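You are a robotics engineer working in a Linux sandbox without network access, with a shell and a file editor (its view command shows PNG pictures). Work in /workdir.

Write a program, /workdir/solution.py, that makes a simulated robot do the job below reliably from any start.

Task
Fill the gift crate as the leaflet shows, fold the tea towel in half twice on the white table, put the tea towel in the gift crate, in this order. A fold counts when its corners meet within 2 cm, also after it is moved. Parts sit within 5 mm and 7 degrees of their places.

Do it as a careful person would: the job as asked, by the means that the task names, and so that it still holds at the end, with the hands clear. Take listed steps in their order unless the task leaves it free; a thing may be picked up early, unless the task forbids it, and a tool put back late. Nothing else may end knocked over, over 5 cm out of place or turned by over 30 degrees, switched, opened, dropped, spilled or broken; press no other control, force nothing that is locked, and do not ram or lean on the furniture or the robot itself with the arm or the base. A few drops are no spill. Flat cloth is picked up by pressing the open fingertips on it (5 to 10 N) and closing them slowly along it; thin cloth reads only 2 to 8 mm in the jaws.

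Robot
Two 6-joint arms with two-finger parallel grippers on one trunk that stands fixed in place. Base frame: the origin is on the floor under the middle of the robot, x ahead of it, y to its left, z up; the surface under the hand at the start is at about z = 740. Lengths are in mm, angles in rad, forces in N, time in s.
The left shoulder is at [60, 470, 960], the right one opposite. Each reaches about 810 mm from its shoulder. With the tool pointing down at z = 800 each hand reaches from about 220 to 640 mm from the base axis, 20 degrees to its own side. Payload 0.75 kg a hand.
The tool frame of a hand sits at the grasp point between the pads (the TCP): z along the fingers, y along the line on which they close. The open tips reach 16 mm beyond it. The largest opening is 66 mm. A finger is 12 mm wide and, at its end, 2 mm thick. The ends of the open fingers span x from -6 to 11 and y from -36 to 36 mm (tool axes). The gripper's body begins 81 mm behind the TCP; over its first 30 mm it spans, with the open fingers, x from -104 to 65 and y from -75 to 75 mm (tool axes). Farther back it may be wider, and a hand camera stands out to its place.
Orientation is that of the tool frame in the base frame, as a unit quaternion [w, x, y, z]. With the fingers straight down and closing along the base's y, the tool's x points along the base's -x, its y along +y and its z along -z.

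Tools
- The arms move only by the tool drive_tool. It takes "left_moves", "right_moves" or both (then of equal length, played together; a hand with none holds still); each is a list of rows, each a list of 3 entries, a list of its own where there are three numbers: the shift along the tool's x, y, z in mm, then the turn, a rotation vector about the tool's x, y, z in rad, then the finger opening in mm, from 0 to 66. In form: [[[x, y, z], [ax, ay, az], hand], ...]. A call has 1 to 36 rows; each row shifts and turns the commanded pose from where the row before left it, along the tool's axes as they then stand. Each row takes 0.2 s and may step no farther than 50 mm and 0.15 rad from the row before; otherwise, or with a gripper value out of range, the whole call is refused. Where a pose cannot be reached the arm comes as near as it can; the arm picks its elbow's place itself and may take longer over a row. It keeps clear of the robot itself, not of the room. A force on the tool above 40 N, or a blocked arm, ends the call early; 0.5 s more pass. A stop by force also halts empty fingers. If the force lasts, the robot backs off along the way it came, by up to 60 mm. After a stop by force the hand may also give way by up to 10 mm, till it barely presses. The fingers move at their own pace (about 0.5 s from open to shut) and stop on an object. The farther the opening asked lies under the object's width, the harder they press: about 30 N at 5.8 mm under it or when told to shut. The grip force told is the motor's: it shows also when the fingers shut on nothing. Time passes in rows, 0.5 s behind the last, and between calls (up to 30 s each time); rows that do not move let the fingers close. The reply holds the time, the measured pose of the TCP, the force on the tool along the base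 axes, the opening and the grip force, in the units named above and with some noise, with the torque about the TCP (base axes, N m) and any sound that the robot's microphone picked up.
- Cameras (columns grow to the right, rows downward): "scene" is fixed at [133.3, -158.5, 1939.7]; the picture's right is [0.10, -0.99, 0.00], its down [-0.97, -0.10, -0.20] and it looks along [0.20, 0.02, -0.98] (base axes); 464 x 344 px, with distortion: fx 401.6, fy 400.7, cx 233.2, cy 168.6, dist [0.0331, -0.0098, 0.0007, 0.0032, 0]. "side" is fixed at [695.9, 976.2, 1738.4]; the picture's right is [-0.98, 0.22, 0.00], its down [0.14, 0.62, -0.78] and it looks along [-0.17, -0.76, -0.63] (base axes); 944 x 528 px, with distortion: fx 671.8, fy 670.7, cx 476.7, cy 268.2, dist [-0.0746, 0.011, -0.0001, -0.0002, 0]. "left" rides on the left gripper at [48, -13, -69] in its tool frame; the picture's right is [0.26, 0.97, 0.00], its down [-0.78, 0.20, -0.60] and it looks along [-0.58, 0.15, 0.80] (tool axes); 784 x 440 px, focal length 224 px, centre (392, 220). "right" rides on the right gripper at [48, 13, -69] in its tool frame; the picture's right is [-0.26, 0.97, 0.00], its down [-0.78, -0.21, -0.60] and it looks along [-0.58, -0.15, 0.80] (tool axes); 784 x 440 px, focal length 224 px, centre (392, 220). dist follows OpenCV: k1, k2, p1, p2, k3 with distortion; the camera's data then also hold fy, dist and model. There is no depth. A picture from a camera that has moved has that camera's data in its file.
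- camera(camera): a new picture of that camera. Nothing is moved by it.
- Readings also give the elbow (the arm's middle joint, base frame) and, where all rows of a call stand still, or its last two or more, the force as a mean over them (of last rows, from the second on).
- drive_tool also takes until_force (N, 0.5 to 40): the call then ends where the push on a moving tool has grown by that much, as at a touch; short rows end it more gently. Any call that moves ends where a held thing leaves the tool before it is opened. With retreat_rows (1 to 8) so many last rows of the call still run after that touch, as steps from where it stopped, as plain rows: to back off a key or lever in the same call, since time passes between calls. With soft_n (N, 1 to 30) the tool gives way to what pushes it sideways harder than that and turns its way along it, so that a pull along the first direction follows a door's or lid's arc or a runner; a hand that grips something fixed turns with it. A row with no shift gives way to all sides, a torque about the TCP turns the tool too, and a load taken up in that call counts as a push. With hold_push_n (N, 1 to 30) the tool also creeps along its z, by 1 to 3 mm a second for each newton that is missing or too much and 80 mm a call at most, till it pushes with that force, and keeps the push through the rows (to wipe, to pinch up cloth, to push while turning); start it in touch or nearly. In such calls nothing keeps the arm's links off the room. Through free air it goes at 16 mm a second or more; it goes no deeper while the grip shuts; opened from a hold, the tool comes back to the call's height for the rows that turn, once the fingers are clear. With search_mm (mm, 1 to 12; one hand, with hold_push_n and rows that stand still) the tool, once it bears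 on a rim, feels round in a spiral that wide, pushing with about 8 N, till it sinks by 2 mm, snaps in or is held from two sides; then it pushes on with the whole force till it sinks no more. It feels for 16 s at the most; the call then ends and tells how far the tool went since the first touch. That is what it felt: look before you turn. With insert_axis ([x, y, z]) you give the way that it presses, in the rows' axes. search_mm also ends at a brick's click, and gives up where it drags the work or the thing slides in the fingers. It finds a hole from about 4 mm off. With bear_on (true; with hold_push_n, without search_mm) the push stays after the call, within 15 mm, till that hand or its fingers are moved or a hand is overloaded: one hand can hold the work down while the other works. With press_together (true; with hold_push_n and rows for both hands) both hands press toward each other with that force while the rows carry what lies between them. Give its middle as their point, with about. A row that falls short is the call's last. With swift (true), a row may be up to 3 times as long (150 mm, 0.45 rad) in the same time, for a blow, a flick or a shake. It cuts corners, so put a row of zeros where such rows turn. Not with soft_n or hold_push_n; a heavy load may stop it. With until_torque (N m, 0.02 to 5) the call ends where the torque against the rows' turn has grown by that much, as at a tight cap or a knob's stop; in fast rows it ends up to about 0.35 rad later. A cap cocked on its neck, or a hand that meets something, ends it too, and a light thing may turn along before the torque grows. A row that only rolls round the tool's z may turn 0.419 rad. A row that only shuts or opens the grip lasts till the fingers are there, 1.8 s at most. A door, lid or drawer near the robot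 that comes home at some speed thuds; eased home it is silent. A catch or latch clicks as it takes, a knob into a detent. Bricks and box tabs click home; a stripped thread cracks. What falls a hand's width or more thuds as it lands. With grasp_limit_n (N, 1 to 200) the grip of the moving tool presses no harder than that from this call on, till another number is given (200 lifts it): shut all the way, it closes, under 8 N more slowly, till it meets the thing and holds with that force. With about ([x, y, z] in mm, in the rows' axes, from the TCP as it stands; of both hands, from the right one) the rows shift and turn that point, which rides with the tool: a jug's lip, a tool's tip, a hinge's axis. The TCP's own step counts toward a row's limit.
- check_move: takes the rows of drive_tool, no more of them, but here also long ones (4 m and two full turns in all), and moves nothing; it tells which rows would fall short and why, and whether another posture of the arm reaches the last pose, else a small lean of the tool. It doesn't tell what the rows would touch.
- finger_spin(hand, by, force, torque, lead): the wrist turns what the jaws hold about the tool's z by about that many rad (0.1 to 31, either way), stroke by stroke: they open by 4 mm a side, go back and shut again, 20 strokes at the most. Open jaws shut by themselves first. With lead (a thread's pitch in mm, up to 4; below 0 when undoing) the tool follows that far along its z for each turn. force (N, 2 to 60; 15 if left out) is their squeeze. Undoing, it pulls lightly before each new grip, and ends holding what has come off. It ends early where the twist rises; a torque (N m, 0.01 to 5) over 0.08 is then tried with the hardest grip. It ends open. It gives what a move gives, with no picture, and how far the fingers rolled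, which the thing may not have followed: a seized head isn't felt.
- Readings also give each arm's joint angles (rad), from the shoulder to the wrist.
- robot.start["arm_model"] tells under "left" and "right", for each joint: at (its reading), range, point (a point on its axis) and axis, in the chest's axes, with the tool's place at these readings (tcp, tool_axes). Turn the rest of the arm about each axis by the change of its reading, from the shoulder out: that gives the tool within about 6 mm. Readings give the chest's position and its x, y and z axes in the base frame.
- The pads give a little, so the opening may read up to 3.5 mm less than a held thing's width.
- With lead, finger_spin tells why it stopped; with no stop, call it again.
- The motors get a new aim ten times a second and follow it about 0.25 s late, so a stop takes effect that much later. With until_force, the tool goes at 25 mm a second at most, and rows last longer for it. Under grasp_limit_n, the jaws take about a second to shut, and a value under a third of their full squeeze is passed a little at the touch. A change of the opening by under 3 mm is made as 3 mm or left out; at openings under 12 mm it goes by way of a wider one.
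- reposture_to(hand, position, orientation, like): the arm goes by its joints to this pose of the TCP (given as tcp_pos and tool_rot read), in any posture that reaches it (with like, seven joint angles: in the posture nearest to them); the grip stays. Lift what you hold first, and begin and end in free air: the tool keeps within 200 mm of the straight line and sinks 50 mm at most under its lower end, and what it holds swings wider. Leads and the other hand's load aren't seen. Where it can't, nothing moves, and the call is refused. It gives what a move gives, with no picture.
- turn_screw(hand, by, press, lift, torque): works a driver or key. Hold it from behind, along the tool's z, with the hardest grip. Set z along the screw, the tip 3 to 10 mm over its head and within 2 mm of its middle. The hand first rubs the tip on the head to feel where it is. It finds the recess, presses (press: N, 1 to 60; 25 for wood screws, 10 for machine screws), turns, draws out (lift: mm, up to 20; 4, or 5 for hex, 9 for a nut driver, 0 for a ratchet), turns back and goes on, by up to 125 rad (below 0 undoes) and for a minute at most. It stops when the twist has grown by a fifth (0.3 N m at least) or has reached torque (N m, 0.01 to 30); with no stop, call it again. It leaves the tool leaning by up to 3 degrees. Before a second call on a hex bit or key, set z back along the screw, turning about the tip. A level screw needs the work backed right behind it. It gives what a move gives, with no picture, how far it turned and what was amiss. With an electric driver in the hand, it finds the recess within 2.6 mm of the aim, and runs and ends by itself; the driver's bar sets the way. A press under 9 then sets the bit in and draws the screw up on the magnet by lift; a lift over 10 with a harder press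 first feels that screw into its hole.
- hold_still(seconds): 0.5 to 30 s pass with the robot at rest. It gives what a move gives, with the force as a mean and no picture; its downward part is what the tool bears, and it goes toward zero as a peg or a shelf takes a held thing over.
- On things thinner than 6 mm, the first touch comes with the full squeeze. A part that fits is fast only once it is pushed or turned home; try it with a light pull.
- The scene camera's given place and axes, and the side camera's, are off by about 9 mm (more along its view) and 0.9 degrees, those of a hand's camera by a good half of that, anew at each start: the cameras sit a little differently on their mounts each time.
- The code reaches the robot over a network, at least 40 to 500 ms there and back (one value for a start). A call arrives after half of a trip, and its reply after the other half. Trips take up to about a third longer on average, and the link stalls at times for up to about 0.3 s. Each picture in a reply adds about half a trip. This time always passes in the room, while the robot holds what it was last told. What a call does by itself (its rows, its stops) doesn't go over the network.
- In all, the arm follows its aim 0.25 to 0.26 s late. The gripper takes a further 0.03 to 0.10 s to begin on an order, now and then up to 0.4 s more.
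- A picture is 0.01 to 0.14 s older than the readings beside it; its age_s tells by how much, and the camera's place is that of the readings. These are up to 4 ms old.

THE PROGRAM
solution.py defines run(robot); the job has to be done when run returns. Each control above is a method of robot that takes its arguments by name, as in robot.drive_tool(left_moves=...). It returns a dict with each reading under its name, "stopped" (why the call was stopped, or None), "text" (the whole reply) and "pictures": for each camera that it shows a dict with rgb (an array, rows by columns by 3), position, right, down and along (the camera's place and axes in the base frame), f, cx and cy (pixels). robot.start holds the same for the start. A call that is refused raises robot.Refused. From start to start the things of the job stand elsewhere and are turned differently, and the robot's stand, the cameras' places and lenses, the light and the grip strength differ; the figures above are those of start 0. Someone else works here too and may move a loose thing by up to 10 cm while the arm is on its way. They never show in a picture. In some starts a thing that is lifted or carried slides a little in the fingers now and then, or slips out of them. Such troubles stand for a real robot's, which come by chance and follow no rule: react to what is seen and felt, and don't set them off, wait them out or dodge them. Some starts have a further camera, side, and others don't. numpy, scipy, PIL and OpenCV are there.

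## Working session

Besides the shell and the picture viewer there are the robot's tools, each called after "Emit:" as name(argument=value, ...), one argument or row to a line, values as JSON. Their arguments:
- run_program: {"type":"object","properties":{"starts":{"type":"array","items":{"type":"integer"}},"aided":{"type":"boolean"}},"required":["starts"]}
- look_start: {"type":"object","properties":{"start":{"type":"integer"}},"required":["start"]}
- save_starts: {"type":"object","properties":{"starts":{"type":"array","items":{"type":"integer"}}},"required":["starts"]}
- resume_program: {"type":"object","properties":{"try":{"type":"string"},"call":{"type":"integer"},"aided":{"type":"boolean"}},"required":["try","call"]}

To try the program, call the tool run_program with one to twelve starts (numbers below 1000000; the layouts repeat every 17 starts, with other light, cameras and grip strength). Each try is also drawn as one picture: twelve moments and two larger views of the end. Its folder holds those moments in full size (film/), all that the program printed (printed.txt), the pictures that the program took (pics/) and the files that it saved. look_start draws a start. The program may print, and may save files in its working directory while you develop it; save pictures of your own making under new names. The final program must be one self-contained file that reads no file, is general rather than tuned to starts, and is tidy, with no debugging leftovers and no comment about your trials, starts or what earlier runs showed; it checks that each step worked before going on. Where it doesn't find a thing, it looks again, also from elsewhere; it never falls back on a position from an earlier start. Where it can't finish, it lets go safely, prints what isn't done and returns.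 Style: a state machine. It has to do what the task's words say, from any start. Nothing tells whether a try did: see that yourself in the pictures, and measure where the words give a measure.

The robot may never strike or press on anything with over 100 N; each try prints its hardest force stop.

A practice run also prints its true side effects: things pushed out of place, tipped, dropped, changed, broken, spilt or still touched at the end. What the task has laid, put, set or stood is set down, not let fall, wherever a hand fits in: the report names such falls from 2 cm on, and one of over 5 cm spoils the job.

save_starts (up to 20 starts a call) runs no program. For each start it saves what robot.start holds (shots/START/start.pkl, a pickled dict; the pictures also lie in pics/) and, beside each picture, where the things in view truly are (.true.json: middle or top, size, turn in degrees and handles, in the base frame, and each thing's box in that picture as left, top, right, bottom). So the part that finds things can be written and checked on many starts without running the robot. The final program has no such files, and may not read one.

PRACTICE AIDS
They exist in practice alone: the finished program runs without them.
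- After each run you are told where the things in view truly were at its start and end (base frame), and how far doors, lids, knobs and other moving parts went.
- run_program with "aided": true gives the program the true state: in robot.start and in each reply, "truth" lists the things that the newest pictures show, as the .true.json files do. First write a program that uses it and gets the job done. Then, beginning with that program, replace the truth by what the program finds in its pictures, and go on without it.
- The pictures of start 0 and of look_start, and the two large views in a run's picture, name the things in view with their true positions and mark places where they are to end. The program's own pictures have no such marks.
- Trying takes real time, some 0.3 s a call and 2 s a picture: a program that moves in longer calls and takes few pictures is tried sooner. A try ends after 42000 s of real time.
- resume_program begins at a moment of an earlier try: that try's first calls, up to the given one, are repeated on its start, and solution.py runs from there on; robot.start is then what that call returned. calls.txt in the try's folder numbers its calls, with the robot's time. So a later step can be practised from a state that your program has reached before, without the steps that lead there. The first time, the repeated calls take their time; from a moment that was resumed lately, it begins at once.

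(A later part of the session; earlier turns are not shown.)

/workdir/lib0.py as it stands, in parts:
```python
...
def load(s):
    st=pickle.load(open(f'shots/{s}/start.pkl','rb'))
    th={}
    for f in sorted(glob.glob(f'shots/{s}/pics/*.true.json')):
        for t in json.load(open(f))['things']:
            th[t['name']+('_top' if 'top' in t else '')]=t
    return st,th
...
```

```bash
cd /workdir; grep -h -E "^.{0,12}(site|slide)" runs/06[01]_*/dbg.txt | cut -c1-150 | head -0; for d in runs/06[01]_*; do s=${d##*start}; echo "$s L$((s%17)) $(grep -m1 ' site' $d/dbg.txt | cut -c1-90) | $(grep -m1 ' slide' $d/dbg.txt | cut -c1-130)"; done | sort -k2.2n; python - <<'E'
import lib0, numpy as np
for k in range(17):
    s,t=lib0.load(k)
    print(k, *[(n.split()[0][:5], np.round(v['centre'][:2]).astype(int).tolist()) for n,v in t.items() if n in ('gift crate','rhubarb sauce jar','chia jam jar','maple syrup jar','chutney jar','crate divider','jam spoon','tea towel')], round(t['gift crate']['yaw']))
E
```

```text
187 L0 [283 383s] site [ 260. -100.  740.] 236.68 -347.14 | 
189 L2 [282 319s] site [302.  20. 740.] 219.74 -198.65 | 
191 L4 [293 410s] site [254.   0. 740.] 330.64 -127.96 | [295 412s] slide [   0.   -107.04    0.  ] 93.06 [422.0, -267.0, 760.0]
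193 L6 [383 445s] site [299.  20. 740.] 290.35 -202.42 | 
194 L7 [282 320s] site [302. -50. 740.] 236.72 -74.42 | [284 322s] slide [   0.   -210.58    0.  ] -6.06 [444.0, -220.0, 760.0]
196 L9 [341 459s] site [257.  10. 740.] 280.62 -205.32 | 
197 L10 [286 393s] site [254.   0. 740.] 251.65 -227.1 | 
199 L12 [293 440s] site [254.   0. 740.] 264.08 -117.97 | [295 442s] slide [   0.   -117.03    0.  ] 85.87 [419.0, -260.0, 760.0]
200 L13 [478 717s] site [254.  60. 740.] 257.85 -160.61 | 
201 L14 [305 414s] site [299.  10. 740.] 247.67 -210.55 | 
202 L15 [323 481s] site [251.   0. 740.] 245.86 -21.0 | [325 484s] slide [   0. -214.    0.] 10.39 [463.0, -174.0, 760.0]
220 L16 [294 363s] site [260. -20. 740.] 238.78 -145.07 | [296 365s] slide [   0.   -109.93    0.  ] -90.69 [400.0, -280.0, 760.0]
377 L3 [327 499s] site [305.   0. 740.] 346.74 -219.94 | 
378 L4 [301 432s] site [254.   0. 740.] 331.25 -122.87 | [303 434s] slide [   0.   -112.13    0.  ] 92.04 [424.0, -262.0, 760.0]
379 L5 [289 403s] site [254.   0. 740.] 277.63 -42.98 | [291 406s] slide [   0.   -192.02    0.  ] -172.96 [415.0, -190.0, 760.0]
380 L6 [302 361s] site [302.  20. 740.] 294.11 -199.81 | 
382 L8 [300 384s] site [254.   0. 740.] 234.98 -163.91 | [302 386s] slide [  0.   -71.09   0.  ] -102.07 [439.0, -319.0, 760.0]
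383 L9 [495 620s] site [260.  10. 740.] 276.14 -208.29 | 
385 L11 [339 375s] site [302.   0. 740.] 300.4 -55.12 | [341 377s] slide [   0.   -179.88    0.  ] 87.65 [418.0, -194.0, 760.0]
386 L12 [528 753s] site [257.   0. 740.] 262.27 -116.11 | [530 755s] slide [   0.   -118.89    0.  ] 85.36 [421.0, -258.0, 760.0]
387 L13 [429 503s] site [254.  60. 740.] 258.46 -156.84 | 
388 L14 [1359 2137s] site [305.  10. 740.] 248.27 -209.45 | 
389 L15 [937 1280s] site [254.   0. 740.] 246.82 -21.96 | [939 1282s] slide [   0.   -213.04    0.  ] 9.83 [462.0, -174.0, 760.0]
390 L16 [310 361s] site [254. -20. 740.] 237.42 -141.08 | [312 362s] slide [   0.   -113.92    0.  ] -88.89 [398.0, -275.0, 760.0]
0 ('gift', [435, -477]) ('crate', [405, 265]) ('rhuba', [480, -222]) ('chia', [489, -75]) ('maple', [676, -356]) ('chutn', [568, -186]) ('jam', [516, 164]) ('tea', [377, 31]) 89
1 ('gift', [430, -234]) ('crate', [412, 342]) ('rhuba', [650, -194]) ('chia', [554, 76]) ('maple', [668, -302]) ('chutn', [508, -41]) ('jam', [599, 355]) ('tea', [451, 190]) -93
2 ('gift', [435, -332]) ('crate', [410, 299]) ('rhuba', [612, -161]) ('chia', [381, -137]) ('maple', [727, -328]) ('chutn', [628, -305]) ('jam', [595, 250]) ('tea', [454, 45]) -92
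3 ('gift', [482, -356]) ('crate', [405, 380]) ('rhuba', [506, -117]) ('chia', [358, -37]) ('maple', [689, -253]) ('chutn', [554, 69]) ('jam', [693, 426]) ('tea', [418, 170]) -179
4 ('gift', [423, -270]) ('crate', [379, 354]) ('rhuba', [657, -268]) ('chia', [476, 32]) ('maple', [675, -358]) ('chutn', [425, -54]) ('jam', [593, 372]) ('tea', [384, 94]) 93
5 ('gift', [410, -189]) ('crate', [413, 340]) ('rhuba', [644, -204]) ('chia', [721, -287]) ('maple', [610, -401]) ('chutn', [584, 21]) ('jam', [602, 280]) ('tea', [422, 99]) -174
6 ('gift', [618, -385]) ('crate', [406, 348]) ('rhuba', [390, -142]) ('chia', [606, 75]) ('maple', [626, -142]) ('chutn', [513, -124]) ('jam', [646, 442]) ('tea', [456, 157]) -56
7 ('gift', [444, -220]) ('crate', [461, 216]) ('rhuba', [719, -279]) ('chia', [432, -439]) ('maple', [667, -420]) ('chutn', [631, -338]) ('jam', [619, 352]) ('tea', [434, 32]) -6
8 ('gift', [439, -323]) ('crate', [429, 268]) ('rhuba', [585, -68]) ('chia', [735, -274]) ('maple', [658, -400]) ('chutn', [446, -74]) ('jam', [613, 380]) ('tea', [423, 112]) -102
9 ('gift', [429, -357]) ('crate', [433, 318]) ('rhuba', [498, -66]) ('chia', [475, 9]) ('maple', [684, -236]) ('chutn', [348, -92]) ('jam', [580, 388]) ('tea', [370, 48]) 98
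10 ('gift', [416, -375]) ('crate', [442, 295]) ('rhuba', [467, -155]) ('chia', [671, -229]) ('maple', [675, -331]) ('chutn', [493, -22]) ('jam', [612, 395]) ('tea', [434, 98]) 85
11 ('gift', [416, -197]) ('crate', [433, 356]) ('rhuba', [614, -245]) ('chia', [710, -309]) ('maple', [606, -352]) ('chutn', [626, 107]) ('jam', [628, 311]) ('tea', [423, 128]) 88
12 ('gift', [420, -261]) ('crate', [370, 301]) ('rhuba', [669, -303]) ('chia', [493, -14]) ('maple', [608, -375]) ('chutn', [667, -202]) ('jam', [547, 313]) ('tea', [434, 88]) 86
13 ('gift', [393, -295]) ('crate', [424, 367]) ('rhuba', [538, -62]) ('chia', [479, 17]) ('maple', [713, -369]) ('chutn', [739, -213]) ('jam', [600, 311]) ('tea', [423, 82]) -89
14 ('gift', [438, -345]) ('crate', [473, 301]) ('rhuba', [656, -224]) ('chia', [421, -142]) ('maple', [650, -388]) ('chutn', [541, -85]) ('jam', [626, 259]) ('tea', [447, 62]) -91
15 ('gift', [460, -175]) ('crate', [419, 278]) ('rhuba', [474, -396]) ('chia', [582, 73]) ('maple', [675, -240]) ('chutn', [740, -330]) ('jam', [625, 390]) ('tea', [382, 111]) 10
16 ('gift', [399, -280]) ('crate', [413, 239]) ('rhuba', [678, -324]) ('chia', [488, -91]) ('maple', [634, -453]) ('chutn', [558, 30]) ('jam', [596, 303]) ('tea', [389, 57]) -91
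```

```bash
cd /workdir; cat tmp/fake.py; cat tmp/far.py; cat dd.sh
```

```text
"dry run of the whole job against a kinematic stand-in (no pictures): tests planning and code paths"
exec(open('exp/v2.py').read()); exec(open('exp/dev.py').read())
import time,traceback,sys,os
LAY=pickle.load(open('tmp/lay.pkl','rb'));LF=pickle.load(open('tmp/leaf.pkl','rb'))
LF[1]=dict(centre=(779,146,873),yaw=-90);LF[10]=dict(centre=(737,65,873),yaw=-87)
V='-v' in sys.argv
def dbg(*a):
    if V or a[0] in (os.environ.get('SHOW','').split(',')) or a[0] in ('TROUBLE','trail','site','set aside','slide','block to','unreachable','HIT','  scoop'): print('  ',*a)
def checkpoint(j): dbg('==',j.state.name)
gaps=seat_err=stack=lambda *a:0
class F: pass
class RB:
    Refused=type("R",(Exception,),{})
    truth={}
    def camera(s,camera): pass
import os
if os.environ.get('EXP'): exec(open(os.environ['EXP']).read())
def go(s):
    global LOG,own
    LOG=r=RB();r.start,th=load(0);job=Job(r);b=job.bench;l=LAY[s];th=load(s)[1];r.truth={'tea towel':0};r.rows=0
    def run(*paths,**o):
        n=max((len(p.rows) for p in paths),default=0);r.rows+=n+4;worst=99
        for i in range(n):
            for p in paths:
                if not p.rows: continue
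                a=p.arm;old=a.command;a.command,a.opening,a.aim,a.trim,a.play=p.rows[min(i,len(p.rows)-1)];a.joints=a.aim;a.reading=a.links(a.aim)[2]
                g=gap(old,a.command);assert norm(g[:3])<150 and norm(g[3:])<.45,g
                a.width=max(a.opening,r.w.get(a,8 if job.state.name in('MAKE_ROOM','RETURN_CRATE') else 2))
                c=clearance(hand(round(a.width)),a.pose,b.things(job.packer.part)+[(hand(round(b.other(a).width)),b.other(a).pose),(ROOM,pose(-12*UP))],5)
                worst=min(worst,c)
                if c<0 and V: print('     hit',a.side,i,n,round(c),a.pose[:3,3].round(),[k for k,o in enumerate(b.things(job.packer.part)+[(hand(round(b.other(a).width)),b.other(a).pose)]) if clearance(hand(round(a.width)),a.pose,[o],5)<0])
        if worst<-3.5: dbg('HIT',job.state.name,round(worst),job.packer.part and job.packer.part.name)
    r.w={};b.run=run
    def look(arm=None,alone=False):
        v=F();v.arm=arm;v.hidden=0;v.cover=lambda *a:0;return v
    b.look=look;b.check_load=b.look_at_crate=b.follow_crate=lambda *a:None
    ci=job.packer.close_in
    def close_in(arm,part,grip,*a): r.w[arm]=grip.width;return ci(arm,part,grip,*a)
    job.packer.close_in=close_in;job.packer.sight=lambda arm,part,belief,m:belief
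    pd=job.packer.put_down
    def put_down(*a): pd(*a);r.w={}
    job.packer.put_down=put_down
    def cp(*a): r.w={};return True
    job.packer.seated=cp;job.packer.sighting=lambda *a:(0,0)
    b.marks[CRATE]=b.survey.landmark(l['C']);t=LF[s];b.fixtures={HOLDER:l['H'],LEAFLET:level(at_height(t['centre'],740),(t['yaw']+90)*DEG)@pose((-96,0,0)),BLOCK:l['B']}
    t=th['white table_top']['top'];b.edges=(t[0]-310,t[1]+445);c=np.array(th['tea towel']['corners']);c[:,2]=740;b.heap=[(Solid(np.vstack([c,(c+c.mean(0))/2+55*UP])),pose())]
    for p in b.parts: p.pose=l['B']@IN_BLOCK if p.name=='divider' else l['H']@IN_HOLDER[p.name] if p.name in IN_HOLDER else l[p.name]
    f=job.folder
    def patch(v):
        n=job.state.name;S=f.site
        if n=='LIFT_TOWEL' and CYCLES[0]==2: return f.place[:3,3]+np.array([(0,0,0),(1,1,0)])
        if n=='LIFT_TOWEL': return np.vstack([c,c*.9+.1*c.mean(0)])
        if n=='TAKE_EDGE': return np.array([S+(5,35,0),S+(5,140,0)])
        if n=='SECOND_FOLD' and f.yaws: X=tips(b.left)[0]+215;return np.array([(X,S[1],740),(X,S[1]+100,740)])
        if n=='SPREAD': return np.array([S+(5,0,0),S+(5,100,0)])
        if n=='CHECK_FIRST': return apply(f.place,np.array([(x,y,0) for x in (-105,105) for y in (-150,150)]))
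        if n=='CHECK_SECOND': return apply(f.place,np.array([(x,y,0) for x in (-75,75) for y in (-105,105)]))
        return np.array([k.tip+d*EX for k in f.corners for d in (0,150)])
    f.patch=patch;b.towel_points=lambda v,area=None,*a,**k:np.tile(b.crate[:3,3],(400,1)) if area is None else np.tile(np.r_[np.mean(area,0),745],(400,1))
    def own(): return np.zeros((1,3))
    b.on_towel=lambda v,p:(p[...,0]>1e9) if p.shape[0]<20 else (np.indices(p.shape[:2])[0]>43)&(np.indices(p.shape[:2])[1]<25)
    f.corner_in=lambda v,e,*a:(e,True);globals()['checked_corner']=lambda v,c,*a:(.1,c);CYCLES[0]=0 if '-2' in sys.argv else 5;CYCLES[1]=1
    f.lowest_in=lambda a,g:((a.pose@a.seat)[:3,3],tips(b.other(a))+(30,-20,-(380+10*(s%8))))
    job.state=State.NEXT_PART
    if '-t' in sys.argv:
        for p in b.parts: p.packed=p.checked=True
    if '-l' in sys.argv:
        rng=np.random.default_rng(s);np0=job.packer.next_part;job.filled=lambda:State.DONE
        def nxt():
            st=np0();p=job.packer.part
            while p is not None:
                T=level((rng.uniform(290,620),rng.uniform(-450,-0) if 'jar' in p.name else rng.uniform(-300,330),740),rng.uniform(0,6.28))@p.model.lying
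                if at_floor(b.free_space(b.things(p)+b.heap),apply(T,p.model.points)).min()>3: p.pose=T;print('  >',p.name,apply(T,p.model.high*UP/2)[:2].round(),round(heading(T[:3,2])/DEG),round(time.time()-t0));break
            return st
        job.packer.next_part=nxt
        def resc(): p=job.packer.part;p.arm=None;p.packed=p.checked=True;r.w={};job.mishaps.clear();[setattr(a,'width',66) for a in b.arms];return State.NEXT_PART
        job.packer.rescue_part=resc
    b.park();t0=time.time()
    try: job.run()
    except Exception: print(traceback.format_exc(limit=-3))
    print(s,job.state.name,'sim',r.rows//5,'cpu',round(time.time()-t0),flush=True)
for s in [int(a) for a in sys.argv[1:] if a[0]!='-'] or range(17): go(s)
exec(open('exp/v2.py').read()); exec(open('exp/dev.py').read())
def dbg(*a): pass
class RB:
    Refused=type("R",(Exception,),{})
r=RB();r.start,th=load(0);job=Job(r);b=job.bench
b.marks[CRATE]=b.survey.landmark(level((394,-293,740),-89*DEG));b.edges=(270,445)
p=[p for p in b.parts if 'yellow' in p.name][0];g=[p for p in b.parts if 'green' in p.name][0];g.pose=level((739,-212,740))
for xy in ((804,-391),(780,-391),(830,-391),(810,-250),(790,-150),(800,-560)):
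    p.pose=level((*xy,740));w=job.packer.ways(b.right,p,p.pose)
    print(xy,round(norm((p.pose[:3,3]-b.right.shoulder)[:2])),[(round(c,1),gs(gr)) for c,gr,T in w])
#!/bin/bash
# dd.sh RUN [pattern]: debug lines without corner arrays
for r in runs/$1*; do sed -E 's/\[ *-?[0-9]+\. +-?[0-9]+\. +-?[0-9]+\. *\] ?//g; s/np\.[a-z0-9]+//g; s/, /,/g; s/ +/ /g' $r/dbg.txt | grep -v " off \| route " | grep -E "${2:-.}" | sed "s/^/${r##*start} /" | cut -c1-${W:-230}; done
```

```bash
cd /workdir; W=200 ./dd.sh 061_start389 | grep -n "pick spoon" | head -3; W=210 ./dd.sh 061_start389 | awk '/pick spoon/{f=1} f' | grep -v " crate " | cut -d' ' -f2- | head -75
```

```text
212:389 [230 312s] pick spoon left /75/w7
293:389 [322 436s] pick spoon right /25/w4
335:389 [406 561s] pick spoon right /100/w7
[230 312s] pick spoon left /75/w7
[232 319s] sight spoon 47 0.57 [-1.9 1.2 -1.1 0.2 -0.3 0.2] err [ 0.9 3.6 -0.6 0.2 0.4 0. ]
[234 321s] sight spoon 51 0.53 [ 0.2 -0.3 -1. 0. -0. -0. ] err [ 1.3 2. -1.4 -0.5 0.6 0. ]
[236 322s] sight spoon 73 0.58 [ 0.1 -0.3 -1.9 0.1 0.1 -0. ] err [ 1.9 0.1 -1.9 -0.7 0.4 0. ]
[238 326s] closed 5.8 [ 0.5 0.4 -1.9 0.5 -0.1 -0.1]
[240 327s] load left spoon 5.8 26 0.73 [ 0.8 0.3 1.4 0.2 -2.4 -0.2] err [ 1.6 -0.9 -3. -0.1 3.1 1. ] [ 1.5 1.6 -3. ]
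[240 327s] == CARRY
[240 327s] == HAND_OVER
[240 327s] hand over /25/w4 2.52 -2.09 3.14
[243 337s] load left spoon 5.8 24 0.8 [-1.9 0.6 -1. -0.1 -0.4 0.4] err [-2.4 -1.6 -0.3 -0.2 1. 3. ] [-1.1 0.3 -0.3]
[245 340s] sight spoon 44 0.72 [-0.7 2.3 -0.9 3. -1.9 0.3] err [-3.1 0.7 -0.2 0.1 3.8 3. ]
[247 342s] sight spoon 43 0.62 [ 0.6 -2.9 2.9 1.1 0.2 1. ] err [-2.5 -2.2 2.7 1. 4.5 3. ]
[250 345s] sight spoon 50 0.64 [-0.3 0.5 -0.8 -0.2 -0.3 1.9] err [-2.8 -2.7 2.9 2.9 4.6 3. ]
[252 348s] closed 3.1 [-0.5 0.2 1.2 0.1 0.3 0.1]
[254 350s] == PLACE
[254 350s] place spoon 0.44
[258 355s] load right spoon 3.0 37 0.86 [-1.6 0.6 0.8 0.9 1.4 -0.4] err [-2. -1.3 2.4 0.1 1.6 1. ] [-0.3 0.4 2.4]
[258 355s] load left spoon 3.0 25 0.88 [ 0.2 0.3 2.5 -0. 0.1 -0.1] err [-1.2 -0.9 0.1 0.2 1.7 1. ] [0.6 0.7 0.1]
[262 358s] load right spoon 3.0 36 0.67 [ 1.2 0.2 0.8 0.2 1.7 -0.1] err [-3.8 -1.5 -0.6 0.9 1.6 0. ] [-2. 0.4 -0.6]
[262 358s] load left spoon 3.0 25 0.66 [-0.2 0.5 3.7 -0.2 -0. 0.1] err [-2.1 -0.6 -3.7 0.9 1.7 0. ] [-0.1 1.1 -3.7]
[266 364s] plant 0 0 [ 0.2 2. -4.5 0.6 -0.7 0.1] [-2.4 -1.4 8. ] [ 0.5 0.5 27.1 0. 3. ]
[269 366s] load right spoon 3.1 37 0.79 [-1.8 -0.1 -1.1 0.1 4.6 -0.1] err [-4.6 -2. -1.6 0.3 4.2 2. ] [-2.7 0.2 -1.6]
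[269 366s] load left spoon 3.1 25 0.38 [-2.1 -0.4 -0. 0.1 -0.6 -0.1] err [-2.3 -2.2 -0.6 0.3 3.6 2. ] [-0.4 -0.4 -0.6]
[274 370s] load right spoon 3.1 36 0.68 [ 1.1 0.1 -0.3 0.5 2.7 -0.3] err [-5.2 -1.8 -1.5 0.2 2.4 6. ] [-3.2 0.5 -1.5]
[274 370s] load left spoon 3.1 26 0.42 [-0.3 0.3 2.1 -0.1 0.5 0.2] err [-4.3 -1.2 -3.1 0.1 2.9 6. ] [-2.1 0.9 -3.1]
[276 374s] plant 0 0 [ 0.9 2.3 -6.7 0.6 -0.4 0.1] [0.8 1.2 3.2] [ 3.8 1.9 24.1 0. 9. ]
[278 374s] load right spoon 3.1 39 0.62 [-0.6 -0.5 -1.3 -1.2 0.6 0.9] err [-4.6 -1.1 -2. 0.3 2.4 9. ] [-2.4 1.1 -2. ]
[278 374s] load left spoon 3.1 26 0.42 [-1.3 -0.6 -1.5 0.2 0.7 -0.2] err [-4.9 -2. -0.1 0.4 2.3 9. ] [-2.8 0.3 -0.1]
[278 374s] foot [-0.56 4.08 24.07]
[279 377s] sink 0 0 [ 0.6 0.6 21.8 0.3 0.2 -0.4] [ 0. -2.9 1.4]
[280 378s] sink 0 0 [-0.7 2.9 21.4 -0. -0.4 0.6] [-0.4 -0.4 9.2]
[281 379s] sink 0 0 [-0.7 2.9 21.4 -0. -0.5 0.6] [-1.7 -0.7 9. ]
[284 383s] sink 1 0 [-1.6 1.1 21.2 -0.4 -0.4 0.6] [-3.2 -1. 8.6]
[285 384s] sink 1 0 [-1.5 1.3 21.2 -0.4 -0.5 0.6] [-1.7 -0.9 8.5]
[288 389s] sink 1 180 [ 0.8 1.6 20.9 0.1 -0.5 0.5] [-1.3 -2.4 8.3]
[289 390s] sink 1 180 [-0.2 5.7 20.5 0.3 -1.2 1.4] [-5.3 -4.9 20.1]
[292 395s] sink 1 65 [ 1.5 4.4 20.4 0.1 -1.4 1.2] [-4.6 -3.8 19.2]
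[293 396s] sink 1 65 [ 1.6 5.7 20.2 0.3 -1.6 1.6] [-2.8 -0.9 18.4]
[296 400s] sink 1 -115 [-0.8 6.1 19.6 0.3 -1.2 1.4] [-3.8 -4.3 17.7]
[297 401s] sink 1 -115 [-1.1 6.6 19.5 0.5 -1.3 1.4] [-3.2 -3.1 18. ]
[300 406s] sink 1 -65 [ 1.3 4.9 19.9 0.7 -1.4 1. ] [-4. -1.8 17.4]
[301 407s] sink 1 -65 [ 1.5 5. 19.9 0.8 -1.5 1.1] [-1.9 -1.3 13.6]
[304 412s] sink 1 115 [-4.4 7.8 18.4 0.5 -1.1 2. ] [-3.6 -4.1 19.3]
[305 413s] sink 1 115 [-4.4 9.1 18. 0.7 -1.3 2. ] [-5. -4.2 20.5]
[308 418s] sink 1.8 0 [ 1.4 0. 5.2 -0. -0.2 0.2] [-0.5 0.9 3. ]
[309 419s] sink 1.8 0 [ 1.9 -0.1 -0. -0. -0.5 0.2] [1.1 0.4 3.5]
[311 422s] == CHECK_PART
[314 426s] verify spoon left 37 0.4 [-8.3 2.1 -3.2 2.8 -4.7 -0.1] true [ 2.6 1.1 -14.9 -24. 53. ]
[314 426s] verify spoon right 32 0.49 [-8.6 3.3 -2.4 2.1 -4.6 -1.5] true [ 2.6 1.1 -14.9 -24. 53. ]
[314 426s] beside [0.56 0.72 0.76 0.72 0.6 0.67 0.66]
[314 426s] == NEXT_PART
[314 426s] == INSPECT_PART
[318 431s] verify spoon right 28 0.65 [ -4.9 -11.2 -3.8 -5.5 -2. 0.4] true [ 2.6 1.1 -14.9 -24. 53. ]
[318 431s] verify spoon right 37 0.43 [ -7.5 -11.9 -9.7 -4.7 1.4 0.7] true [ 2.6 1.1 -14.9 -24. 53. ]
[318 431s] beside [0.48 0.61 0.72 0.69 0.69 0.57 0.61]
[320 433s] verify spoon right 27 0.59 [ 1.3 -8.5 2.4 0.8 0.4 0.7] true [ 2.6 1.1 -14.9 -24. 53. ]
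[320 433s] verify spoon right 38 0.47 [ 2.4 -9.1 -7.1 3. 4.2 0. ] true [ 2.6 1.1 -14.9 -24. 53. ]
[320 433s] verify spoon right 27 0.45 [ 3. -11.4 -6. 3.9 5.3 -2.3] true [ 2.6 1.1 -14.9 -24. 53. ]
[320 433s] beside [0.5 0.59 0.69 0.7 0.67 0.62 0.63]
[322 436s] verify spoon right 37 0.51 [ -2.8 -11.4 -9.4 5.4 5. -0.8] true [ 2.6 1.1 -14.9 -24. 53. ]
[322 436s] verify spoon right 22 0.57 [ -3.8 -13.3 -7.9 6.5 4.5 -1.8] true [ 2.6 1.1 -14.9 -24. 53. ]
[322 436s] verify spoon right 21 0.36 [ -3.4 -14.2 -7.3 6.4 4.5 -1.2] true [ 2.6 1.1 -14.9 -24. 53. ]
[322 436s] beside [0.51 0.76 0.72 0.7 0.77 0.72 0.74]
[322 436s] NOT SEATED
[322 436s] == PICK
[322 436s] pick spoon right /25/w4
[324 440s] sight spoon 43 0.41 [15.5 20.1 2.3 2.6 -0.6 -0.1] err [ 5.8 3.7 7.5 24.5 2.3 53. ]
[326 442s] sight spoon 43 0.25 [ 2.6 -2.7 -3.5 1.5 0.1 0. ] err [ 8.4 1. 4.5 24.5 0.8 53. ]
[329 444s] sight spoon 50 0.27 [1.1 0.6 0.6 0.5 0. 0.2] err [ 9.4 1.6 5.3 24.8 0.3 53. ]
[332 448s] closed 0.0 [ 1.2 -0.5 -0.2 -0.2 0.2 -0.1]
[332 448s] TROUBLE PICK the fingers missed it [('pick',1824),('take',1810),('close_in',1801)]
[335 448s] == RESCUE_PART
[341 458s] follow [ 0.6 0.1 0.1 -0.3 -0.2 -0.1]
[341 458s] == FIND_PART
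[345 465s] lead None 0.58 
```

```bash
cd /workdir; cat src/e_models.py
```

```text
# --------------------------------------------------------------------------
# The rigid things of the job: their shapes, and finding them in a picture
# --------------------------------------------------------------------------

DRIFT = np.r_[0.7, 0.7, 0.7, vec(0.2, 0.2, 0.2) * DEG]  # how far two views of a still thing may disagree


class Belief:
    """A pose, with the spread of its error in the frame `pivot`."""

    def __init__(self, T, shift, turn, pivot=None):
        self.pose, self.pivot = T, pose(T[:3, 3]) if pivot is None else pivot
        self.root = np.diag(np.r_[np.ones(3) * shift, np.ones(3) * turn])


class Model(Solid):
    """A thing that is known by its outline. Its frame lies in the middle of its foot.

    `tones` tells for each part how it stands out from what is behind it (None: only when it lies).
    """

    def __init__(self, colour, parts, tones, members=None):
        super().__init__(*parts)
        self.colour, self.tones, self.members = colour, tones, members or [self]
        self.shown = [i for i, tone in enumerate(tones) if tone is not None]
        self.middle = self.high * UP / 2
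        # On its side, with its top to the right, in a level frame under its middle.
        self.lying = pose(self.high[1] * UP, rot(math.pi / 2 * EX)) @ pose(-self.high[2] / 2 * UP)

    def alike(self, A, B):
        """Whether two poses put the thing in about the same place, with its top the same way."""
        return norm(apply(A, self.middle) - apply(B, self.middle)) < 20 and A[:3, 2] @ B[:3, 2] > 0.9

    def outline(self, view, T):
        """Edges that should show with the thing at T, and their tones."""
        edges, tones, shown = [], [], self.shown if T[2, 2] > 0.7 else range(len(self.parts))
        length = max(3.5, 7 * norm(T[:3, 3] - view.eye) / view.focal[0])
        for i in shown:
            rim = np.concatenate([pieces(a, b, length) for a, b in self.silhouette(i, apply(inv(T), view.eye))])
            rest = view.cover([apply(T, self.parts[j]) for j in shown if j != i])
            edges.append(rim[sample(rest, view.project(apply(T, rim.mean(1)))) == 0])
            tones += [self.tones[i] if i in self.shown else ANY] * len(edges[-1])
        return np.concatenate(edges), np.reshape(tones, (-1, 3))

    def fit(self, view, guess, shift, turn, pivot=None):
        return self.refit(view, Belief(guess, shift, turn, pivot))

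    def refit(self, view, belief, crate=None):
        """Fit the pose in all six ways. The result can serve as the belief for a further view.

        At the `crate`, its walls hide some edges, and what lies behind the others may be light or dark.
        """
        edges, tones = self.outline(view, belief.pose)
        if crate is not None:
            seen = ~behind_boxes(apply(inv(crate), view.eye), apply(inv(crate) @ belief.pose, edges.mean(1)), CRATE.boxes)
            edges, tones = edges[seen], tones[seen] if self.colour in LID_TONES else ANY
        pivot, root = belief.pivot, belief.root
        inside = inv(pivot) @ belief.pose
        fit = EdgeFit(view, lambda u: apply(pivot @ twist(root @ u) @ inside, edges), tones, np.ones(6))
        fit.root = np.linalg.cholesky(root @ np.linalg.inv(np.eye(6) + fit.info / 6) @ root.T + np.diag(DRIFT ** 2))
        fit.x, fit.info = root @ fit.x, np.linalg.inv(root).T @ fit.info @ np.linalg.inv(root)
        fit.pose, fit.pivot, fit.size = pivot @ twist(fit.x) @ inside, pivot, (self.high - self.low).max()
        fit.model = self
        fit.merit = fit.score * min(1, 0.3 + self.filled(view, fit.pose)) if fit.share else 0.0
        return fit

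    def filled(self, view, T):
        """How much of the thing's place in the picture has its colour."""
        if self.colour is None:
            return 1.0
        plain = [apply(T, part) for part, tone in zip(self.parts, self.tones) if tone is None and T[2, 2] < 0.7]
        inside = view.cover([apply(T, self.parts[i]) for i in self.shown]) > view.hidden | view.cover(plain)
        return float(view.likeness(self.colour, inside).sum() / (inside.sum() + 3))


def sweep(view, image, probes, low, high, yaws, count, cell=4.0):
    """Level poses in an area at which the image is higher at each probe's first point than at its second."""
    border = math.ceil(np.hypot(probes[..., 0], probes[..., 1]).max() / cell) + 1
    layers = {z: view.read(image, floor_plan(vec(*low) - border * cell, vec(*high) + border * cell, cell, TABLE + z))
              for z in np.unique(probes[..., 2])}

    def around(point):
        i, j = np.round(point[:2] / cell).astype(int)
        return layers[point[2]][border + i:i - border, border + j:j - border]
    scores = np.array([sum(np.fmax(np.minimum(around(a) - around(b), 1), 0)
                           for a, b in np.dstack([apply(level((0, 0, 0), yaw), probes)[..., :2], probes[..., 2]]))
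                       for yaw in yaws])
    peaks = np.argwhere((scores == ndimage.maximum_filter(scores, 9)) & (scores > 0.2 * len(probes)))
    found = []
    for k, i, j in peaks[np.argsort(-scores[tuple(peaks.T)])][:300]:
        T = level((low[0] + i * cell, low[1] + j * cell, TABLE), yaws[k])
        if len(found) < count and all(norm(gap(T, other) * (1, 1, 1, 60, 60, 60)) > 20 for other in found):
            found.append(T)
    return found


def rectangle(lo, hi, z):
    """The four sides of a level rectangle, anticlockwise."""
    c = [(lo[0], lo[1], z), (hi[0], lo[1], z), (hi[0], hi[1], z), (lo[0], hi[1], z)]
    return list(zip(c, c[1:] + c[:1]))


class Crate(Model):
    """The crate's y axis points toward the bays of the jars."""

    OUTER, INNER, RIM, FLOOR, SLOT, SOCKET_TOP = 133.0, 125.0, 40.0, 6.0, 68.0, 34.0
    SOCKETS = {"spoon": (-108, 86.5), "dipper": (-108, 115.5)}
    BAYS = {"red": (-67.75, 98.6), "purple": (-13.25, 98.6), "yellow": (41.25, 98.6), "green": (96.2, 98.6)}

    def __init__(self):
        o, i = self.OUTER, self.INNER
        self.edges, self.edge_tones = np.zeros((0, 2, 3)), np.zeros((0, 3))
        self.lines(rectangle((-o, -o), (o, o), self.RIM), 22, ANY)
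        self.lines(rectangle((-o, -o), (o, o), 1), 44, ANY)
        self.lines(rectangle((-i, -i), (i, i), self.RIM), 21, DARKER)
        self.walls = len(self.edges)
        self.boxes = [((-o, -o, 0), (o, -i, self.RIM)), ((-o, i, 0), (o, o, self.RIM)),
                      ((-o, -o, 0), (-i, o, self.RIM)), ((i, -o, 0), (o, o, self.RIM))]
        for x in -95 + 54.5 * np.arange(4):
            self.boxes.append(((x - 1.6, 75, 0), (x + 1.6, i, 28)))
            self.lines(rectangle(*self.boxes[-1], 28)[1::2], 17, LIGHTER)
        for x, y in itertools.product((-i, i - 7), (self.SLOT - 8.5, self.SLOT + 3.5)):
            self.boxes.append(((x, y, 0), (x + 7, y + 5, 38)))
            self.lines(rectangle(*self.boxes[-1], 38), 10, LIGHTER)
        for place in self.SOCKETS.values():
            self.lines(arc(at_height(place, self.SOCKET_TOP), 9, 10), 9, LIGHTER)
            self.lines(arc(at_height(place, self.SOCKET_TOP - 1), 4.1, 6), 9, DARKER)
        super().__init__("wood", [box(*corners) for corners in self.boxes], [ANY] * 4)

    def lines(self, lines, length, tone):
        edges = np.concatenate([pieces(a, b, length) for a, b in lines])
        self.edges = np.concatenate([self.edges, edges])
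        self.edge_tones = np.vstack([self.edge_tones, np.tile(tone, (len(edges), 1))])

    def outline(self, view, T):
        seen = ~behind_boxes(apply(inv(T), view.eye), self.edges.mean(1), self.boxes)
        return self.edges[seen], self.edge_tones[seen]


BROWNER = 0.6 * DARKER + 0.6 * WARMER
LID_TONES = {"red": vec(0.9, -0.9, -0.2), "purple": vec(-0.2, -0.9, 0.9),
             "yellow": vec(0.3, 0.7, -1.0), "green": vec(-1.2, 1.2, -0.2)}
SHAFT = cylinder(3.5, 0, 75, 12)

CRATE = Crate()
JARS = {colour: Model(colour, [cylinder(21.5, 44, 57, 32), cylinder(22.5, 0, 44)], [tone, None])
        for colour, tone in LID_TONES.items()}
DIVIDER = Model("wood", [box((-124, -3, 0), (124, 3, 42))], [BROWNER])
BLOCK = Model("wood", [box((-45, -22, 0), (45, 22, 18))], [BROWNER])
SPOON = Model(None, [SHAFT, ellipsoid((10.2, 2, 16.2), 88)], [DARKER, ANY])
DIPPER = Model("cream", [SHAFT, cylinder(9.5, 75, 97)], [ANY] * 2)
HOLDER = Model("wood", [box((-45, -18, 0), (45, 18, 12))] + [cylinder(9, 12, 40) + x * EX for x in (-28, 28)],
               [WARMER] * 3)


def printed(*corners):
    """A patch on the leaflet, its corners given to the right of its middle and up from its foot."""
    return [up * unit((0.51, 0, 1)) + vec(depth, -right, 0) for right, up in corners for depth in (0, 0.5)]


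# The leaflet with its stand, and the lower row of its pictures, which no shelf hides.
LEAFLET = Model("wood", [[(x, y, z) for x, z in ((-2, 0), (134, 268), (195, 0)) for y in (-212, 212)],
                         printed((83, 14), (185, 14), (185, 118), (83, 118)),
                         printed((-62, 28), (38, 12), (62, 95), (-38, 108)),
                         printed((-183, 22), (-103, 8), (-88, 70), (-163, 82))], [None] + [BROWNER] * 3)


def joined(*members):
    """One model of several, each given with its pose."""
    return Model("wood", [apply(T, part) for model, T in members for part in model.parts],
                 [tone for model, _ in members for tone in model.tones], [model for model, _ in members])


IN_BLOCK, IN_HOLDER = pose(6 * UP), {"spoon": pose((-28, 0, 12)), "dipper": pose((28, 0, 12))}
DIVIDER_IN_BLOCK = joined((BLOCK, pose()), (DIVIDER, IN_BLOCK))
FULL_HOLDER = joined((HOLDER, pose()), (SPOON, IN_HOLDER["spoon"]), (DIPPER, IN_HOLDER["dipper"]))
DIPPER_IN_HOLDER = joined((HOLDER, pose()), (DIPPER, IN_HOLDER["dipper"]))


def best_fit(view, model, guesses, shift, turn, least=0.5):
    """The best of the fits from some guesses, or None if none shows enough of the thing."""
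    best = None
    for guess in guesses:
        fit = model.fit(view, guess, shift, turn)
        worth = fit.merit * min(1, 2 * fit.used.mean())
        if worth > least:
            best, least = fit, worth
    return best


def brownness(view):
    return (view.shades @ vec(2.2, -0.5, -3.2)) * (1 - view.likeness("red"))


def find_crate(view, low, high):
    side = [[(t, 129, Crate.RIM), (t, 119, Crate.RIM)] for t in np.linspace(-110, 110, 9)]
    probes = np.concatenate([apply(level((0, 0, 0), k * math.pi / 2), side) for k in range(4)]).round()
    guesses = sweep(view, 7 * view.shades.mean(-1), probes, low, high, np.arange(0, 90, 2) * DEG, 6, 3.0)
    return best_fit(view, CRATE, guesses, 6, 0.03, 0.36)


def find_jar(jar, view, low, high):
    probes = np.array([[r * toward(a) + 54 * UP for r in (inner, 33)]
                       for a in np.arange(12) * math.pi / 6 for inner in (7, 16)])
    guesses = sweep(view, view.likeness(jar.colour), probes, low, high, [0], 6)
    return best_fit(view, jar, guesses, (5, 5, 3), 0.02)


def find_divider(view, low, high, model=DIVIDER_IN_BLOCK):
    probes = np.array([[(x, 0, 32), (x, y, 32)] for x in (-115, -95, -75, -55, 55, 75, 95, 115) for y in (-26, 26)]
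                      + [[(x, y, 18), (x, 3 * y, 18)] for x in (-30, 0, 30) for y in (-14, 14)], float)
    guesses = sweep(view, brownness(view), probes, low, high, np.arange(-90, 90, 3) * DEG, 8)
    return best_fit(view, model, guesses, (8, 8, 5), (0.03, 0.03, 0.05))


def find_lying(model, view, low, high):
    across, along = model.high[0], model.high[2] / 2
    probes = [[(side * max(across - 8, 0), share * along), (side * (across + 11), share * along)]
              for side in (-1, 1) for share in (-0.8, -0.3, 0.3, 0.8)]
    probes += [[(share * across, side * (along - 6)), (share * across, side * (along + 11))]
               for side in (-1, 1) for share in np.linspace(-0.7, 0.7, 1 + 2 * round(across / 30)) * (across > 15)]
    probes = np.dstack([probes, np.full((len(probes), 2), round(model.high[1]))])
    image = -1.5 * view.shades.min(-1)
    if model.colour in LID_TONES:
        image = 0.3 * np.minimum(image, 2) + 3 * view.likeness(model.colour)
    guesses = sweep(view, image, probes, low, high, np.arange(-90, 90, 3 if across > 100 else 10) * DEG, 8)
    guesses = [T @ level((0, 0, 0), yaw) @ model.lying for T in guesses for yaw in (0, math.pi)]
    return best_fit(view, model, guesses, (7, 7, 3), (0.05, 0.05, 0.12), 0.4)


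def find_leaflet(view, low, high):
    pairs = [((inner, up), (outer, up)) for inner, outer in ((172, 198), (96, 70), (25, 66), (-40, -74), (-160, -196))
             for up in (35, 55)] + [((right, 32), (right, 2)) for right in (-125, 10, 105, 165)]
    probes = np.array([printed(*pair)[::2] for pair in pairs]).round()
    guesses = sweep(view, brownness(view), probes, (540, low[1]), high, np.arange(-21, 22, 3) * DEG, 5)
    return best_fit(view, LEAFLET, guesses, (6, 6, 3), (0.01, 0.02, 0.03))


def find_holder(view, low, high, model=FULL_HOLDER):
    probes = np.array([[(x, y, 10), (x, 4 * y, 10)] for x in (-36, 0, 36) for y in (-8, 8)]
                      + [[(x, 0, 10), (1.6 * x, 0, 10)] for x in (-38, 38)]
                      + [[(x, 0, z), (x + d, 0, z)] for x in (-28, 28) for z in (60, 98) for d in (-20, 20)], float)
    guesses = sweep(view, brownness(view), probes, low, high, np.arange(-90, 90, 12) * DEG, 8)
    guesses = [T @ level((0, 0, 0), yaw) for T in guesses for yaw in (0, math.pi)]
    return best_fit(view, model, guesses, (6, 6, 4), (0.03, 0.03, 0.12))
```

```bash
cd /workdir; cat exp/v2.py; cat exp/logger.py; cat src/d_rig.py | sed -n 1,213p
```

```text
import sys, os; sys.path.insert(0,"/workdir")
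from lib0 import *
for _f in sorted(glob.glob('src/*.py')): exec(compile(open(_f).read(),_f,'exec'))
exec('def tool'+open('exp/v1.py').read().split('def tool')[1])
def g6(g): return np.r_[g[:3], g[3:] / DEG].round(1)
def calviews(d,final=True,only=None):
    "dict n -> calibrated View (with .cam .tool .truth .read)"
    C=pickle.load(open(f'runs/{d}/views.pkl','rb'));out={};th={}
    for n,name,kw,r,t in runlog(d):
        if 'left_tcp_pos' in r:last=r
        for t in r.get('truth') or []: th[t['name']+('_top' if 'top' in t else '')]=t
        if n in C and (only is None or n in only):
            (c,p),=r['pictures'].items();p=dict(p,rgb=rd(f'runs/{d}/'+p['rgb']));v=View(p,C[n][0 if final else 1]);v.picture=p
            v.hidden=np.unpackbits(C[n][2])[:v.hidden.size].reshape(v.hidden.shape)*255;v.cam=c;v.arm=None if c=='scene' else c;v.tool=C[n][3];v.truth=dict(th);v.rd=last;v.n=n;out[n]=v
    return out
def tpose(t,z=740): return pose(at_height(t['centre'],z),rot(t['yaw']*DEG*UP))
def bright(im): return np.clip(im*min(2.5,200/np.percentile(im,90)),0,255).astype(np.uint8)
def rect(v,o,u,w,ur,wr,k,g=10,gamma=1):
    a,b=np.meshgrid(np.arange(ur[0],ur[1],1/k),np.arange(wr[1],wr[0],-1/k))
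    px=v.project(o+a[...,None]*u+b[...,None]*w).astype(np.float32)
    im=bright(255*(np.maximum(cv2.remap(v.rgb,px,None,cv2.INTER_CUBIC),0)/255)**gamma)
    for x in range(int(np.ceil(ur[0]/g))*g,ur[1],g): im[::6,int((x-ur[0])*k)]=(0,255,0) if x else (0,0,255); cv2.putText(im,str(x),(int((x-ur[0])*k),10),0,.33,(255,0,255))
    for y in range(int(np.ceil(wr[0]/g+.01))*g,wr[1],g): im[int((wr[1]-y)*k),::6]=(0,255,0); cv2.putText(im,str(y),(0,int((wr[1]-y)*k)),0,.33,(255,0,255))
    return im

import pickle as _pk, time as _time
np.set_printoptions(precision=2, suppress=True, linewidth=200)
class _Log:
    def __init__(s, robot):
        s._r = robot; s.start = robot.start; s.Refused = robot.Refused; s.n = 0
        s.f = open('log.pkl', 'wb'); s.t0 = _time.time(); s.truth = {}; s.now = 0
        import os; os.makedirs('im', exist_ok=True)
        s._put('start', {}, robot.start)
    def _put(s, name, kw, r):
        d = dict(r); d['pictures'] = {}
        s.now = r.get('time_s', s.now)
        for t in r.get('truth') or []: s.truth[t['name'] + ('_top' if 'top' in t else '')] = t
        for c, p in (r.get('pictures') or {}).items():
            fn = 'im/%03d_%s.png' % (s.n, c); cv2.imwrite(fn, np.ascontiguousarray(p['rgb'][..., ::-1]))
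            d['pictures'][c] = dict(p, rgb=fn)
        _pk.dump((s.n, name, kw, d, _time.time() - s.t0), s.f); s.f.flush()
    def __getattr__(s, name):
        def call(**kw):
            r = getattr(s._r, name)(**kw); s.n += 1; s._put(name, kw, r); return r
        return call
_run = run
def run(robot):
    global LOG
    LOG = _Log(robot); print('began', _time.strftime('%H:%M:%S'))
    try: _run(LOG)
    finally: print('ended', _time.strftime('%H:%M:%S'), 'real', round(_time.time() - LOG.t0), 'cpu', round(_time.process_time()), 'sim', LOG.now)
_dbg = None
def dbg(*a):
    global _dbg
    if _dbg is None: _dbg = open('dbg.txt', 'w')
    print('[%d %.0fs]' % (LOG.n, LOG.now), *[round(float(x), 2) if isinstance(x, (float, np.floating)) else x for x in a], file=_dbg, flush=True)
_views = []
_look = Rig.look
def _look2(self, arm=None, alone=False):
    v = _look(self, arm, alone); v.n = LOG.n
    _views.append((LOG.n, v.placed, v.owner, v.T.copy(), np.packbits(v.hidden > 0), None if arm is None else arm.pose)); return v
Rig.look = _look2
_run2 = run
def run(robot):
    try: _run2(robot)
    finally: _pk.dump({n: (pl(o.error), T, h, P) for n, pl, o, T, h, P in _views}, open('views.pkl', 'wb'))


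# --------------------------------------------------------------------------
# Calibration while working: every sighting of a standing thing ties the cameras together
# --------------------------------------------------------------------------

SCENE_SPREAD = np.r_[6, 6, 10, vec(0.6, 0.6, 0.6) * DEG]
SIGHTING_NOISE = np.r_[0.6, 0.6, 0.6, vec(0.15, 0.15, 0.15) * DEG]


class Unknown:
    def __init__(self, size):
        self.error = np.zeros(size)


class Landmark(Unknown):
    """A thing that stands level and still."""

    def __init__(self, place, yaw):
        super().__init__(3)
        self.first, self.turn = level(place, yaw), pose()

    def placed(self, error):
        return nudged(self.first, vec(error[0], error[1], 0, 0, 0, error[2]))

    @property
    def pose(self):
        return self.placed(self.error) @ self.turn


class Survey:
    """Least squares over the `error` of all that is registered."""

    def __init__(self):
        self.slots, self.spread, self.facts = {}, np.zeros(0), []

    def register(self, owner, spread):
        self.slots[owner] = np.arange(len(spread)) + len(self.spread)
        self.spread = np.r_[self.spread, spread]
        return owner

    def landmark(self, T, z=TABLE):
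        return self.register(Landmark(at_height(T[:3, 3], z), heading(T[:3, 0])), (60, 60, 0.3))

    def add(self, owners, residual):
        """Add a fact: residual(*errors of the owners) should be zero, with unit variance."""
        self.facts.append({"owners": owners, "residual": residual, "at": None})
        for _ in range(3):
            self.solve()

    def linearise(self, fact, index, x):
        cuts = np.cumsum([len(owner.error) for owner in fact["owners"]])[:-1]
        values = [fact["residual"](*np.split(y * self.spread[index], cuts))
                  for y in np.vstack([x, x + 1e-3 * np.eye(len(x))])]
        fact.update(at=x, value=values[0], slope=(np.array(values[1:]) - values[0]).T / 1e-3)

    def solve(self):
        x = np.concatenate([owner.error for owner in self.slots]) / self.spread
        normal, pull = np.eye(len(x)), -x
        for fact in self.facts:
            index = np.concatenate([self.slots[owner] for owner in fact["owners"]])
            fresh = fact["at"] is None
            if fresh or abs(x[index] - fact["at"]).max() > 0.4:
                self.linearise(fact, index, x[index])
            miss = fact["value"] + fact["slope"] @ (x[index] - fact["at"])
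            weight = 0.1 if fresh else 1 / (1 + miss @ miss / 25)
            normal[np.ix_(index, index)] += weight * fact["slope"].T @ fact["slope"]
            pull[index] -= weight * fact["slope"].T @ miss
        x = (x + np.linalg.solve(normal, pull)) * self.spread
        for owner, index in self.slots.items():
            owner.error = x[index]


def whitener(info, vague, noise):
    """The matrix that scales a miss to unit variance; the rows of `noise` are further errors of a fit."""
    covariance = np.linalg.inv(info + np.diag(vague ** -2.0)) + noise.T @ noise
    return np.linalg.inv(np.linalg.cholesky(covariance))


# --------------------------------------------------------------------------
# The robot: moving and looking in true coordinates
# --------------------------------------------------------------------------

class Trouble(Exception):
    """A step did not work."""


class Rig:
    def __init__(self, robot):
        self.robot = robot
        self.survey, self.tints = Survey(), collections.defaultdict(list)
        self.left, self.right = self.arms = [Arm(side, robot.start) for side in ("left", "right")]
        self.scene = self.survey.register(Unknown(6), SCENE_SPREAD)
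        for arm in self.arms:
            self.survey.register(arm, ARM_SPREAD)
            self.anchor(arm)
            self.seat_camera(self.view(arm, robot.start["pictures"][arm.side]), 1.0)

    def anchor(self, arm):
        """The fingertips lie within some millimetres of where they are read."""
        q, tip = arm.joints, arm.reading[:3, 3]
        self.survey.add([arm], lambda error: (apply(arm.deviation(q, error), tip) - tip) / 5)

    def seat_camera(self, view, scale=0.3):
        """Learn from the fingers in a picture how the hand's camera sits."""
        arm = view.arm
        seat = arm.camera
        outline = np.concatenate([pieces(a, b, 5) for a, b in FINGER_EDGES])
        one, other = fingers([outline], arm.width)
        edges = np.concatenate([one, other[:, ::-1]])
        fit = EdgeFit(View(view.picture, seat), lambda x: apply(seat @ inv(nudged(seat, x)), edges),
                      LIGHTER, ARM_SPREAD[11:] * scale, contrast=0.1)
        if fit.share > 0.5:
            found = nudged(seat, fit.x)
            scaled = whitener(3 * fit.info, 10 * ARM_SPREAD[11:], np.diag(0.03 * ARM_SPREAD[11:]))
            self.survey.add([arm], lambda error: scaled @ gap(found, nudged(arm.seat, error[11:])))

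    def view(self, arm, picture, alone=False):
        view = View(picture, tints=self.tints[arm])
        told = view.T
        view.arm, view.picture = arm, picture
        if arm is None:
            view.owner, view.placed = self.scene, lambda error: nudged(told, error)
        else:
            q, reading = arm.joints, told @ inv(arm.seat)
            view.owner = arm
            view.placed = lambda error: arm.deviation(q, error) @ reading @ nudged(arm.seat, error[11:])
            arm.reading = reading
        view.T = view.placed(view.owner.error)
        for other in [arm] if alone else self.arms:
            view.hidden |= view.cover(other.parts()[:4 if other is arm else None], 1 if arm is None else 2)
        return view

    def look(self, arm=None, alone=False):
        """A new picture from an arm's camera, or from the scene camera; `alone` if the other arm hides nothing."""
        name = "scene" if arm is None else arm.side
        return self.view(arm, self.robot.camera(camera=name)["pictures"][name], alone)

    def sighted(self, view, mark, fit):
        """Tell the survey that a rigid fit in this view shows the landmark."""
        blur = np.r_[(fit.pose[:3, 3] - view.eye) * 0.8 / fit.size, 0, 0, 0]
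        scaled = whitener(fit.info, np.r_[50, 50, 50, 0.3, 0.3, 0.3], np.vstack([np.diag(SIGHTING_NOISE), blur]))
        quarters = round(heading((inv(mark.first) @ fit.pose)[:3, 0]) / (math.pi / 2))
        before, after = inv(fit.pivot) @ view.T, level((0, 0, 0), quarters * math.pi / 2) @ inv(fit.pose) @ fit.pivot
        placed = view.placed

        def residual(camera_error, mark_error):
            return scaled @ gap(np.eye(4), before @ inv(placed(camera_error)) @ mark.placed(mark_error) @ after)
        self.survey.add([view.owner, mark], residual)
        corrected = view.placed(view.owner.error)
        fit.pose, view.T = corrected @ inv(view.T) @ fit.pose, corrected

    def run(self, *paths):
        """Play paths together. Returns None, or why they were stopped; the paths then keep the rows that are left."""
        paths = [path for path in paths if path.rows]
        total = max((len(path.rows) for path in paths), default=0)
        for first in range(0, total, 36):
            moves, swift, states = {}, False, {}
            for path in paths:
                rows = [path.rows[min(i, len(path.rows) - 1)] for i in range(first, min(first + 36, total))]
                steps = [inv(before) @ row[0] for before, row in zip([path.arm.command] + [row[0] for row in rows], rows)]
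                steps = [(step[:3, 3], rotvec(step[:3, :3])) for step in steps]
                swift |= any(norm(shift) > 49.9 or norm(turn) > 0.149 for shift, turn in steps)
                moves[path.arm.side + "_moves"] = [[np.round(shift, 4).tolist(), np.round(turn, 6).tolist(), row[1]]
                                                   for (shift, turn), row in zip(steps, rows)]
                states[path.arm] = rows[-1]
            try:
                reply = self.robot.drive_tool(**moves, **({"swift": True} if swift else {}))
            except self.robot.Refused as refusal:
                return f"the move is refused ({refusal})"
            for arm, state in states.items():
                arm.command, arm.opening, arm.aim, arm.trim, arm.play = state
            for arm in self.arms:
                arm.read(reply)
            if reply["stopped"]:
                dbg('STOP', reply["stopped"])  # DEV
                row = re.search(r"row (\d+)", reply["stopped"])
                for path in paths:
                    path.arm.rest()
                    path.rows = path.rows[first + (int(row[1]) - 1 if row else 36):] or path.rows[-1:]
                return reply["stopped"]
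            if "out of reach" in reply["text"]:
                dbg('STOP', re.search(".*out of reach.*", reply["text"])[0])  # DEV
                for path in paths:
                    path.arm.rest()
                    with contextlib.suppress(self.robot.Refused):
                        self.align(path.arm)
                if any(norm(gap(path.end, path.arm.pose)[:3]) > 20 for path in paths):
                    return "it is out of reach"
        return None

    def align(self, arm):
        """Send the arm to where it is by an absolute pose, so that its commanded pose is known."""
        x, y, z, w = Rotation.from_matrix(arm.reading[:3, :3]).as_quat()
        like = np.insert(arm.joints * arm.signs, 2, 0)
        reply = self.robot.reposture_to(hand=arm.side, position=arm.reading[:3, 3].tolist(),
                                        orientation=[w, x, y, z], like=like.tolist())
        arm.rest()
        arm.read(reply)

    def settle(self, *arms, within=1.5, tries=2):
        """Make up for sag and friction until the arms stand at their goals."""
        for _ in range(tries):
            dbg('   off', *[g6(gap(arm.goal, arm.pose)) for arm in arms])  # DEV
            astray = [arm for arm in arms if norm(gap(arm.pose, arm.goal) * (1, 1, 0.5, 50, 50, 100)) > within]
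            if not astray:
                return
            self.move(*(Path(arm).correct().wait(1) for arm in astray))

    def move(self, *paths):
        stopped = self.run(*paths)
        if stopped:
            raise Trouble(stopped)
```

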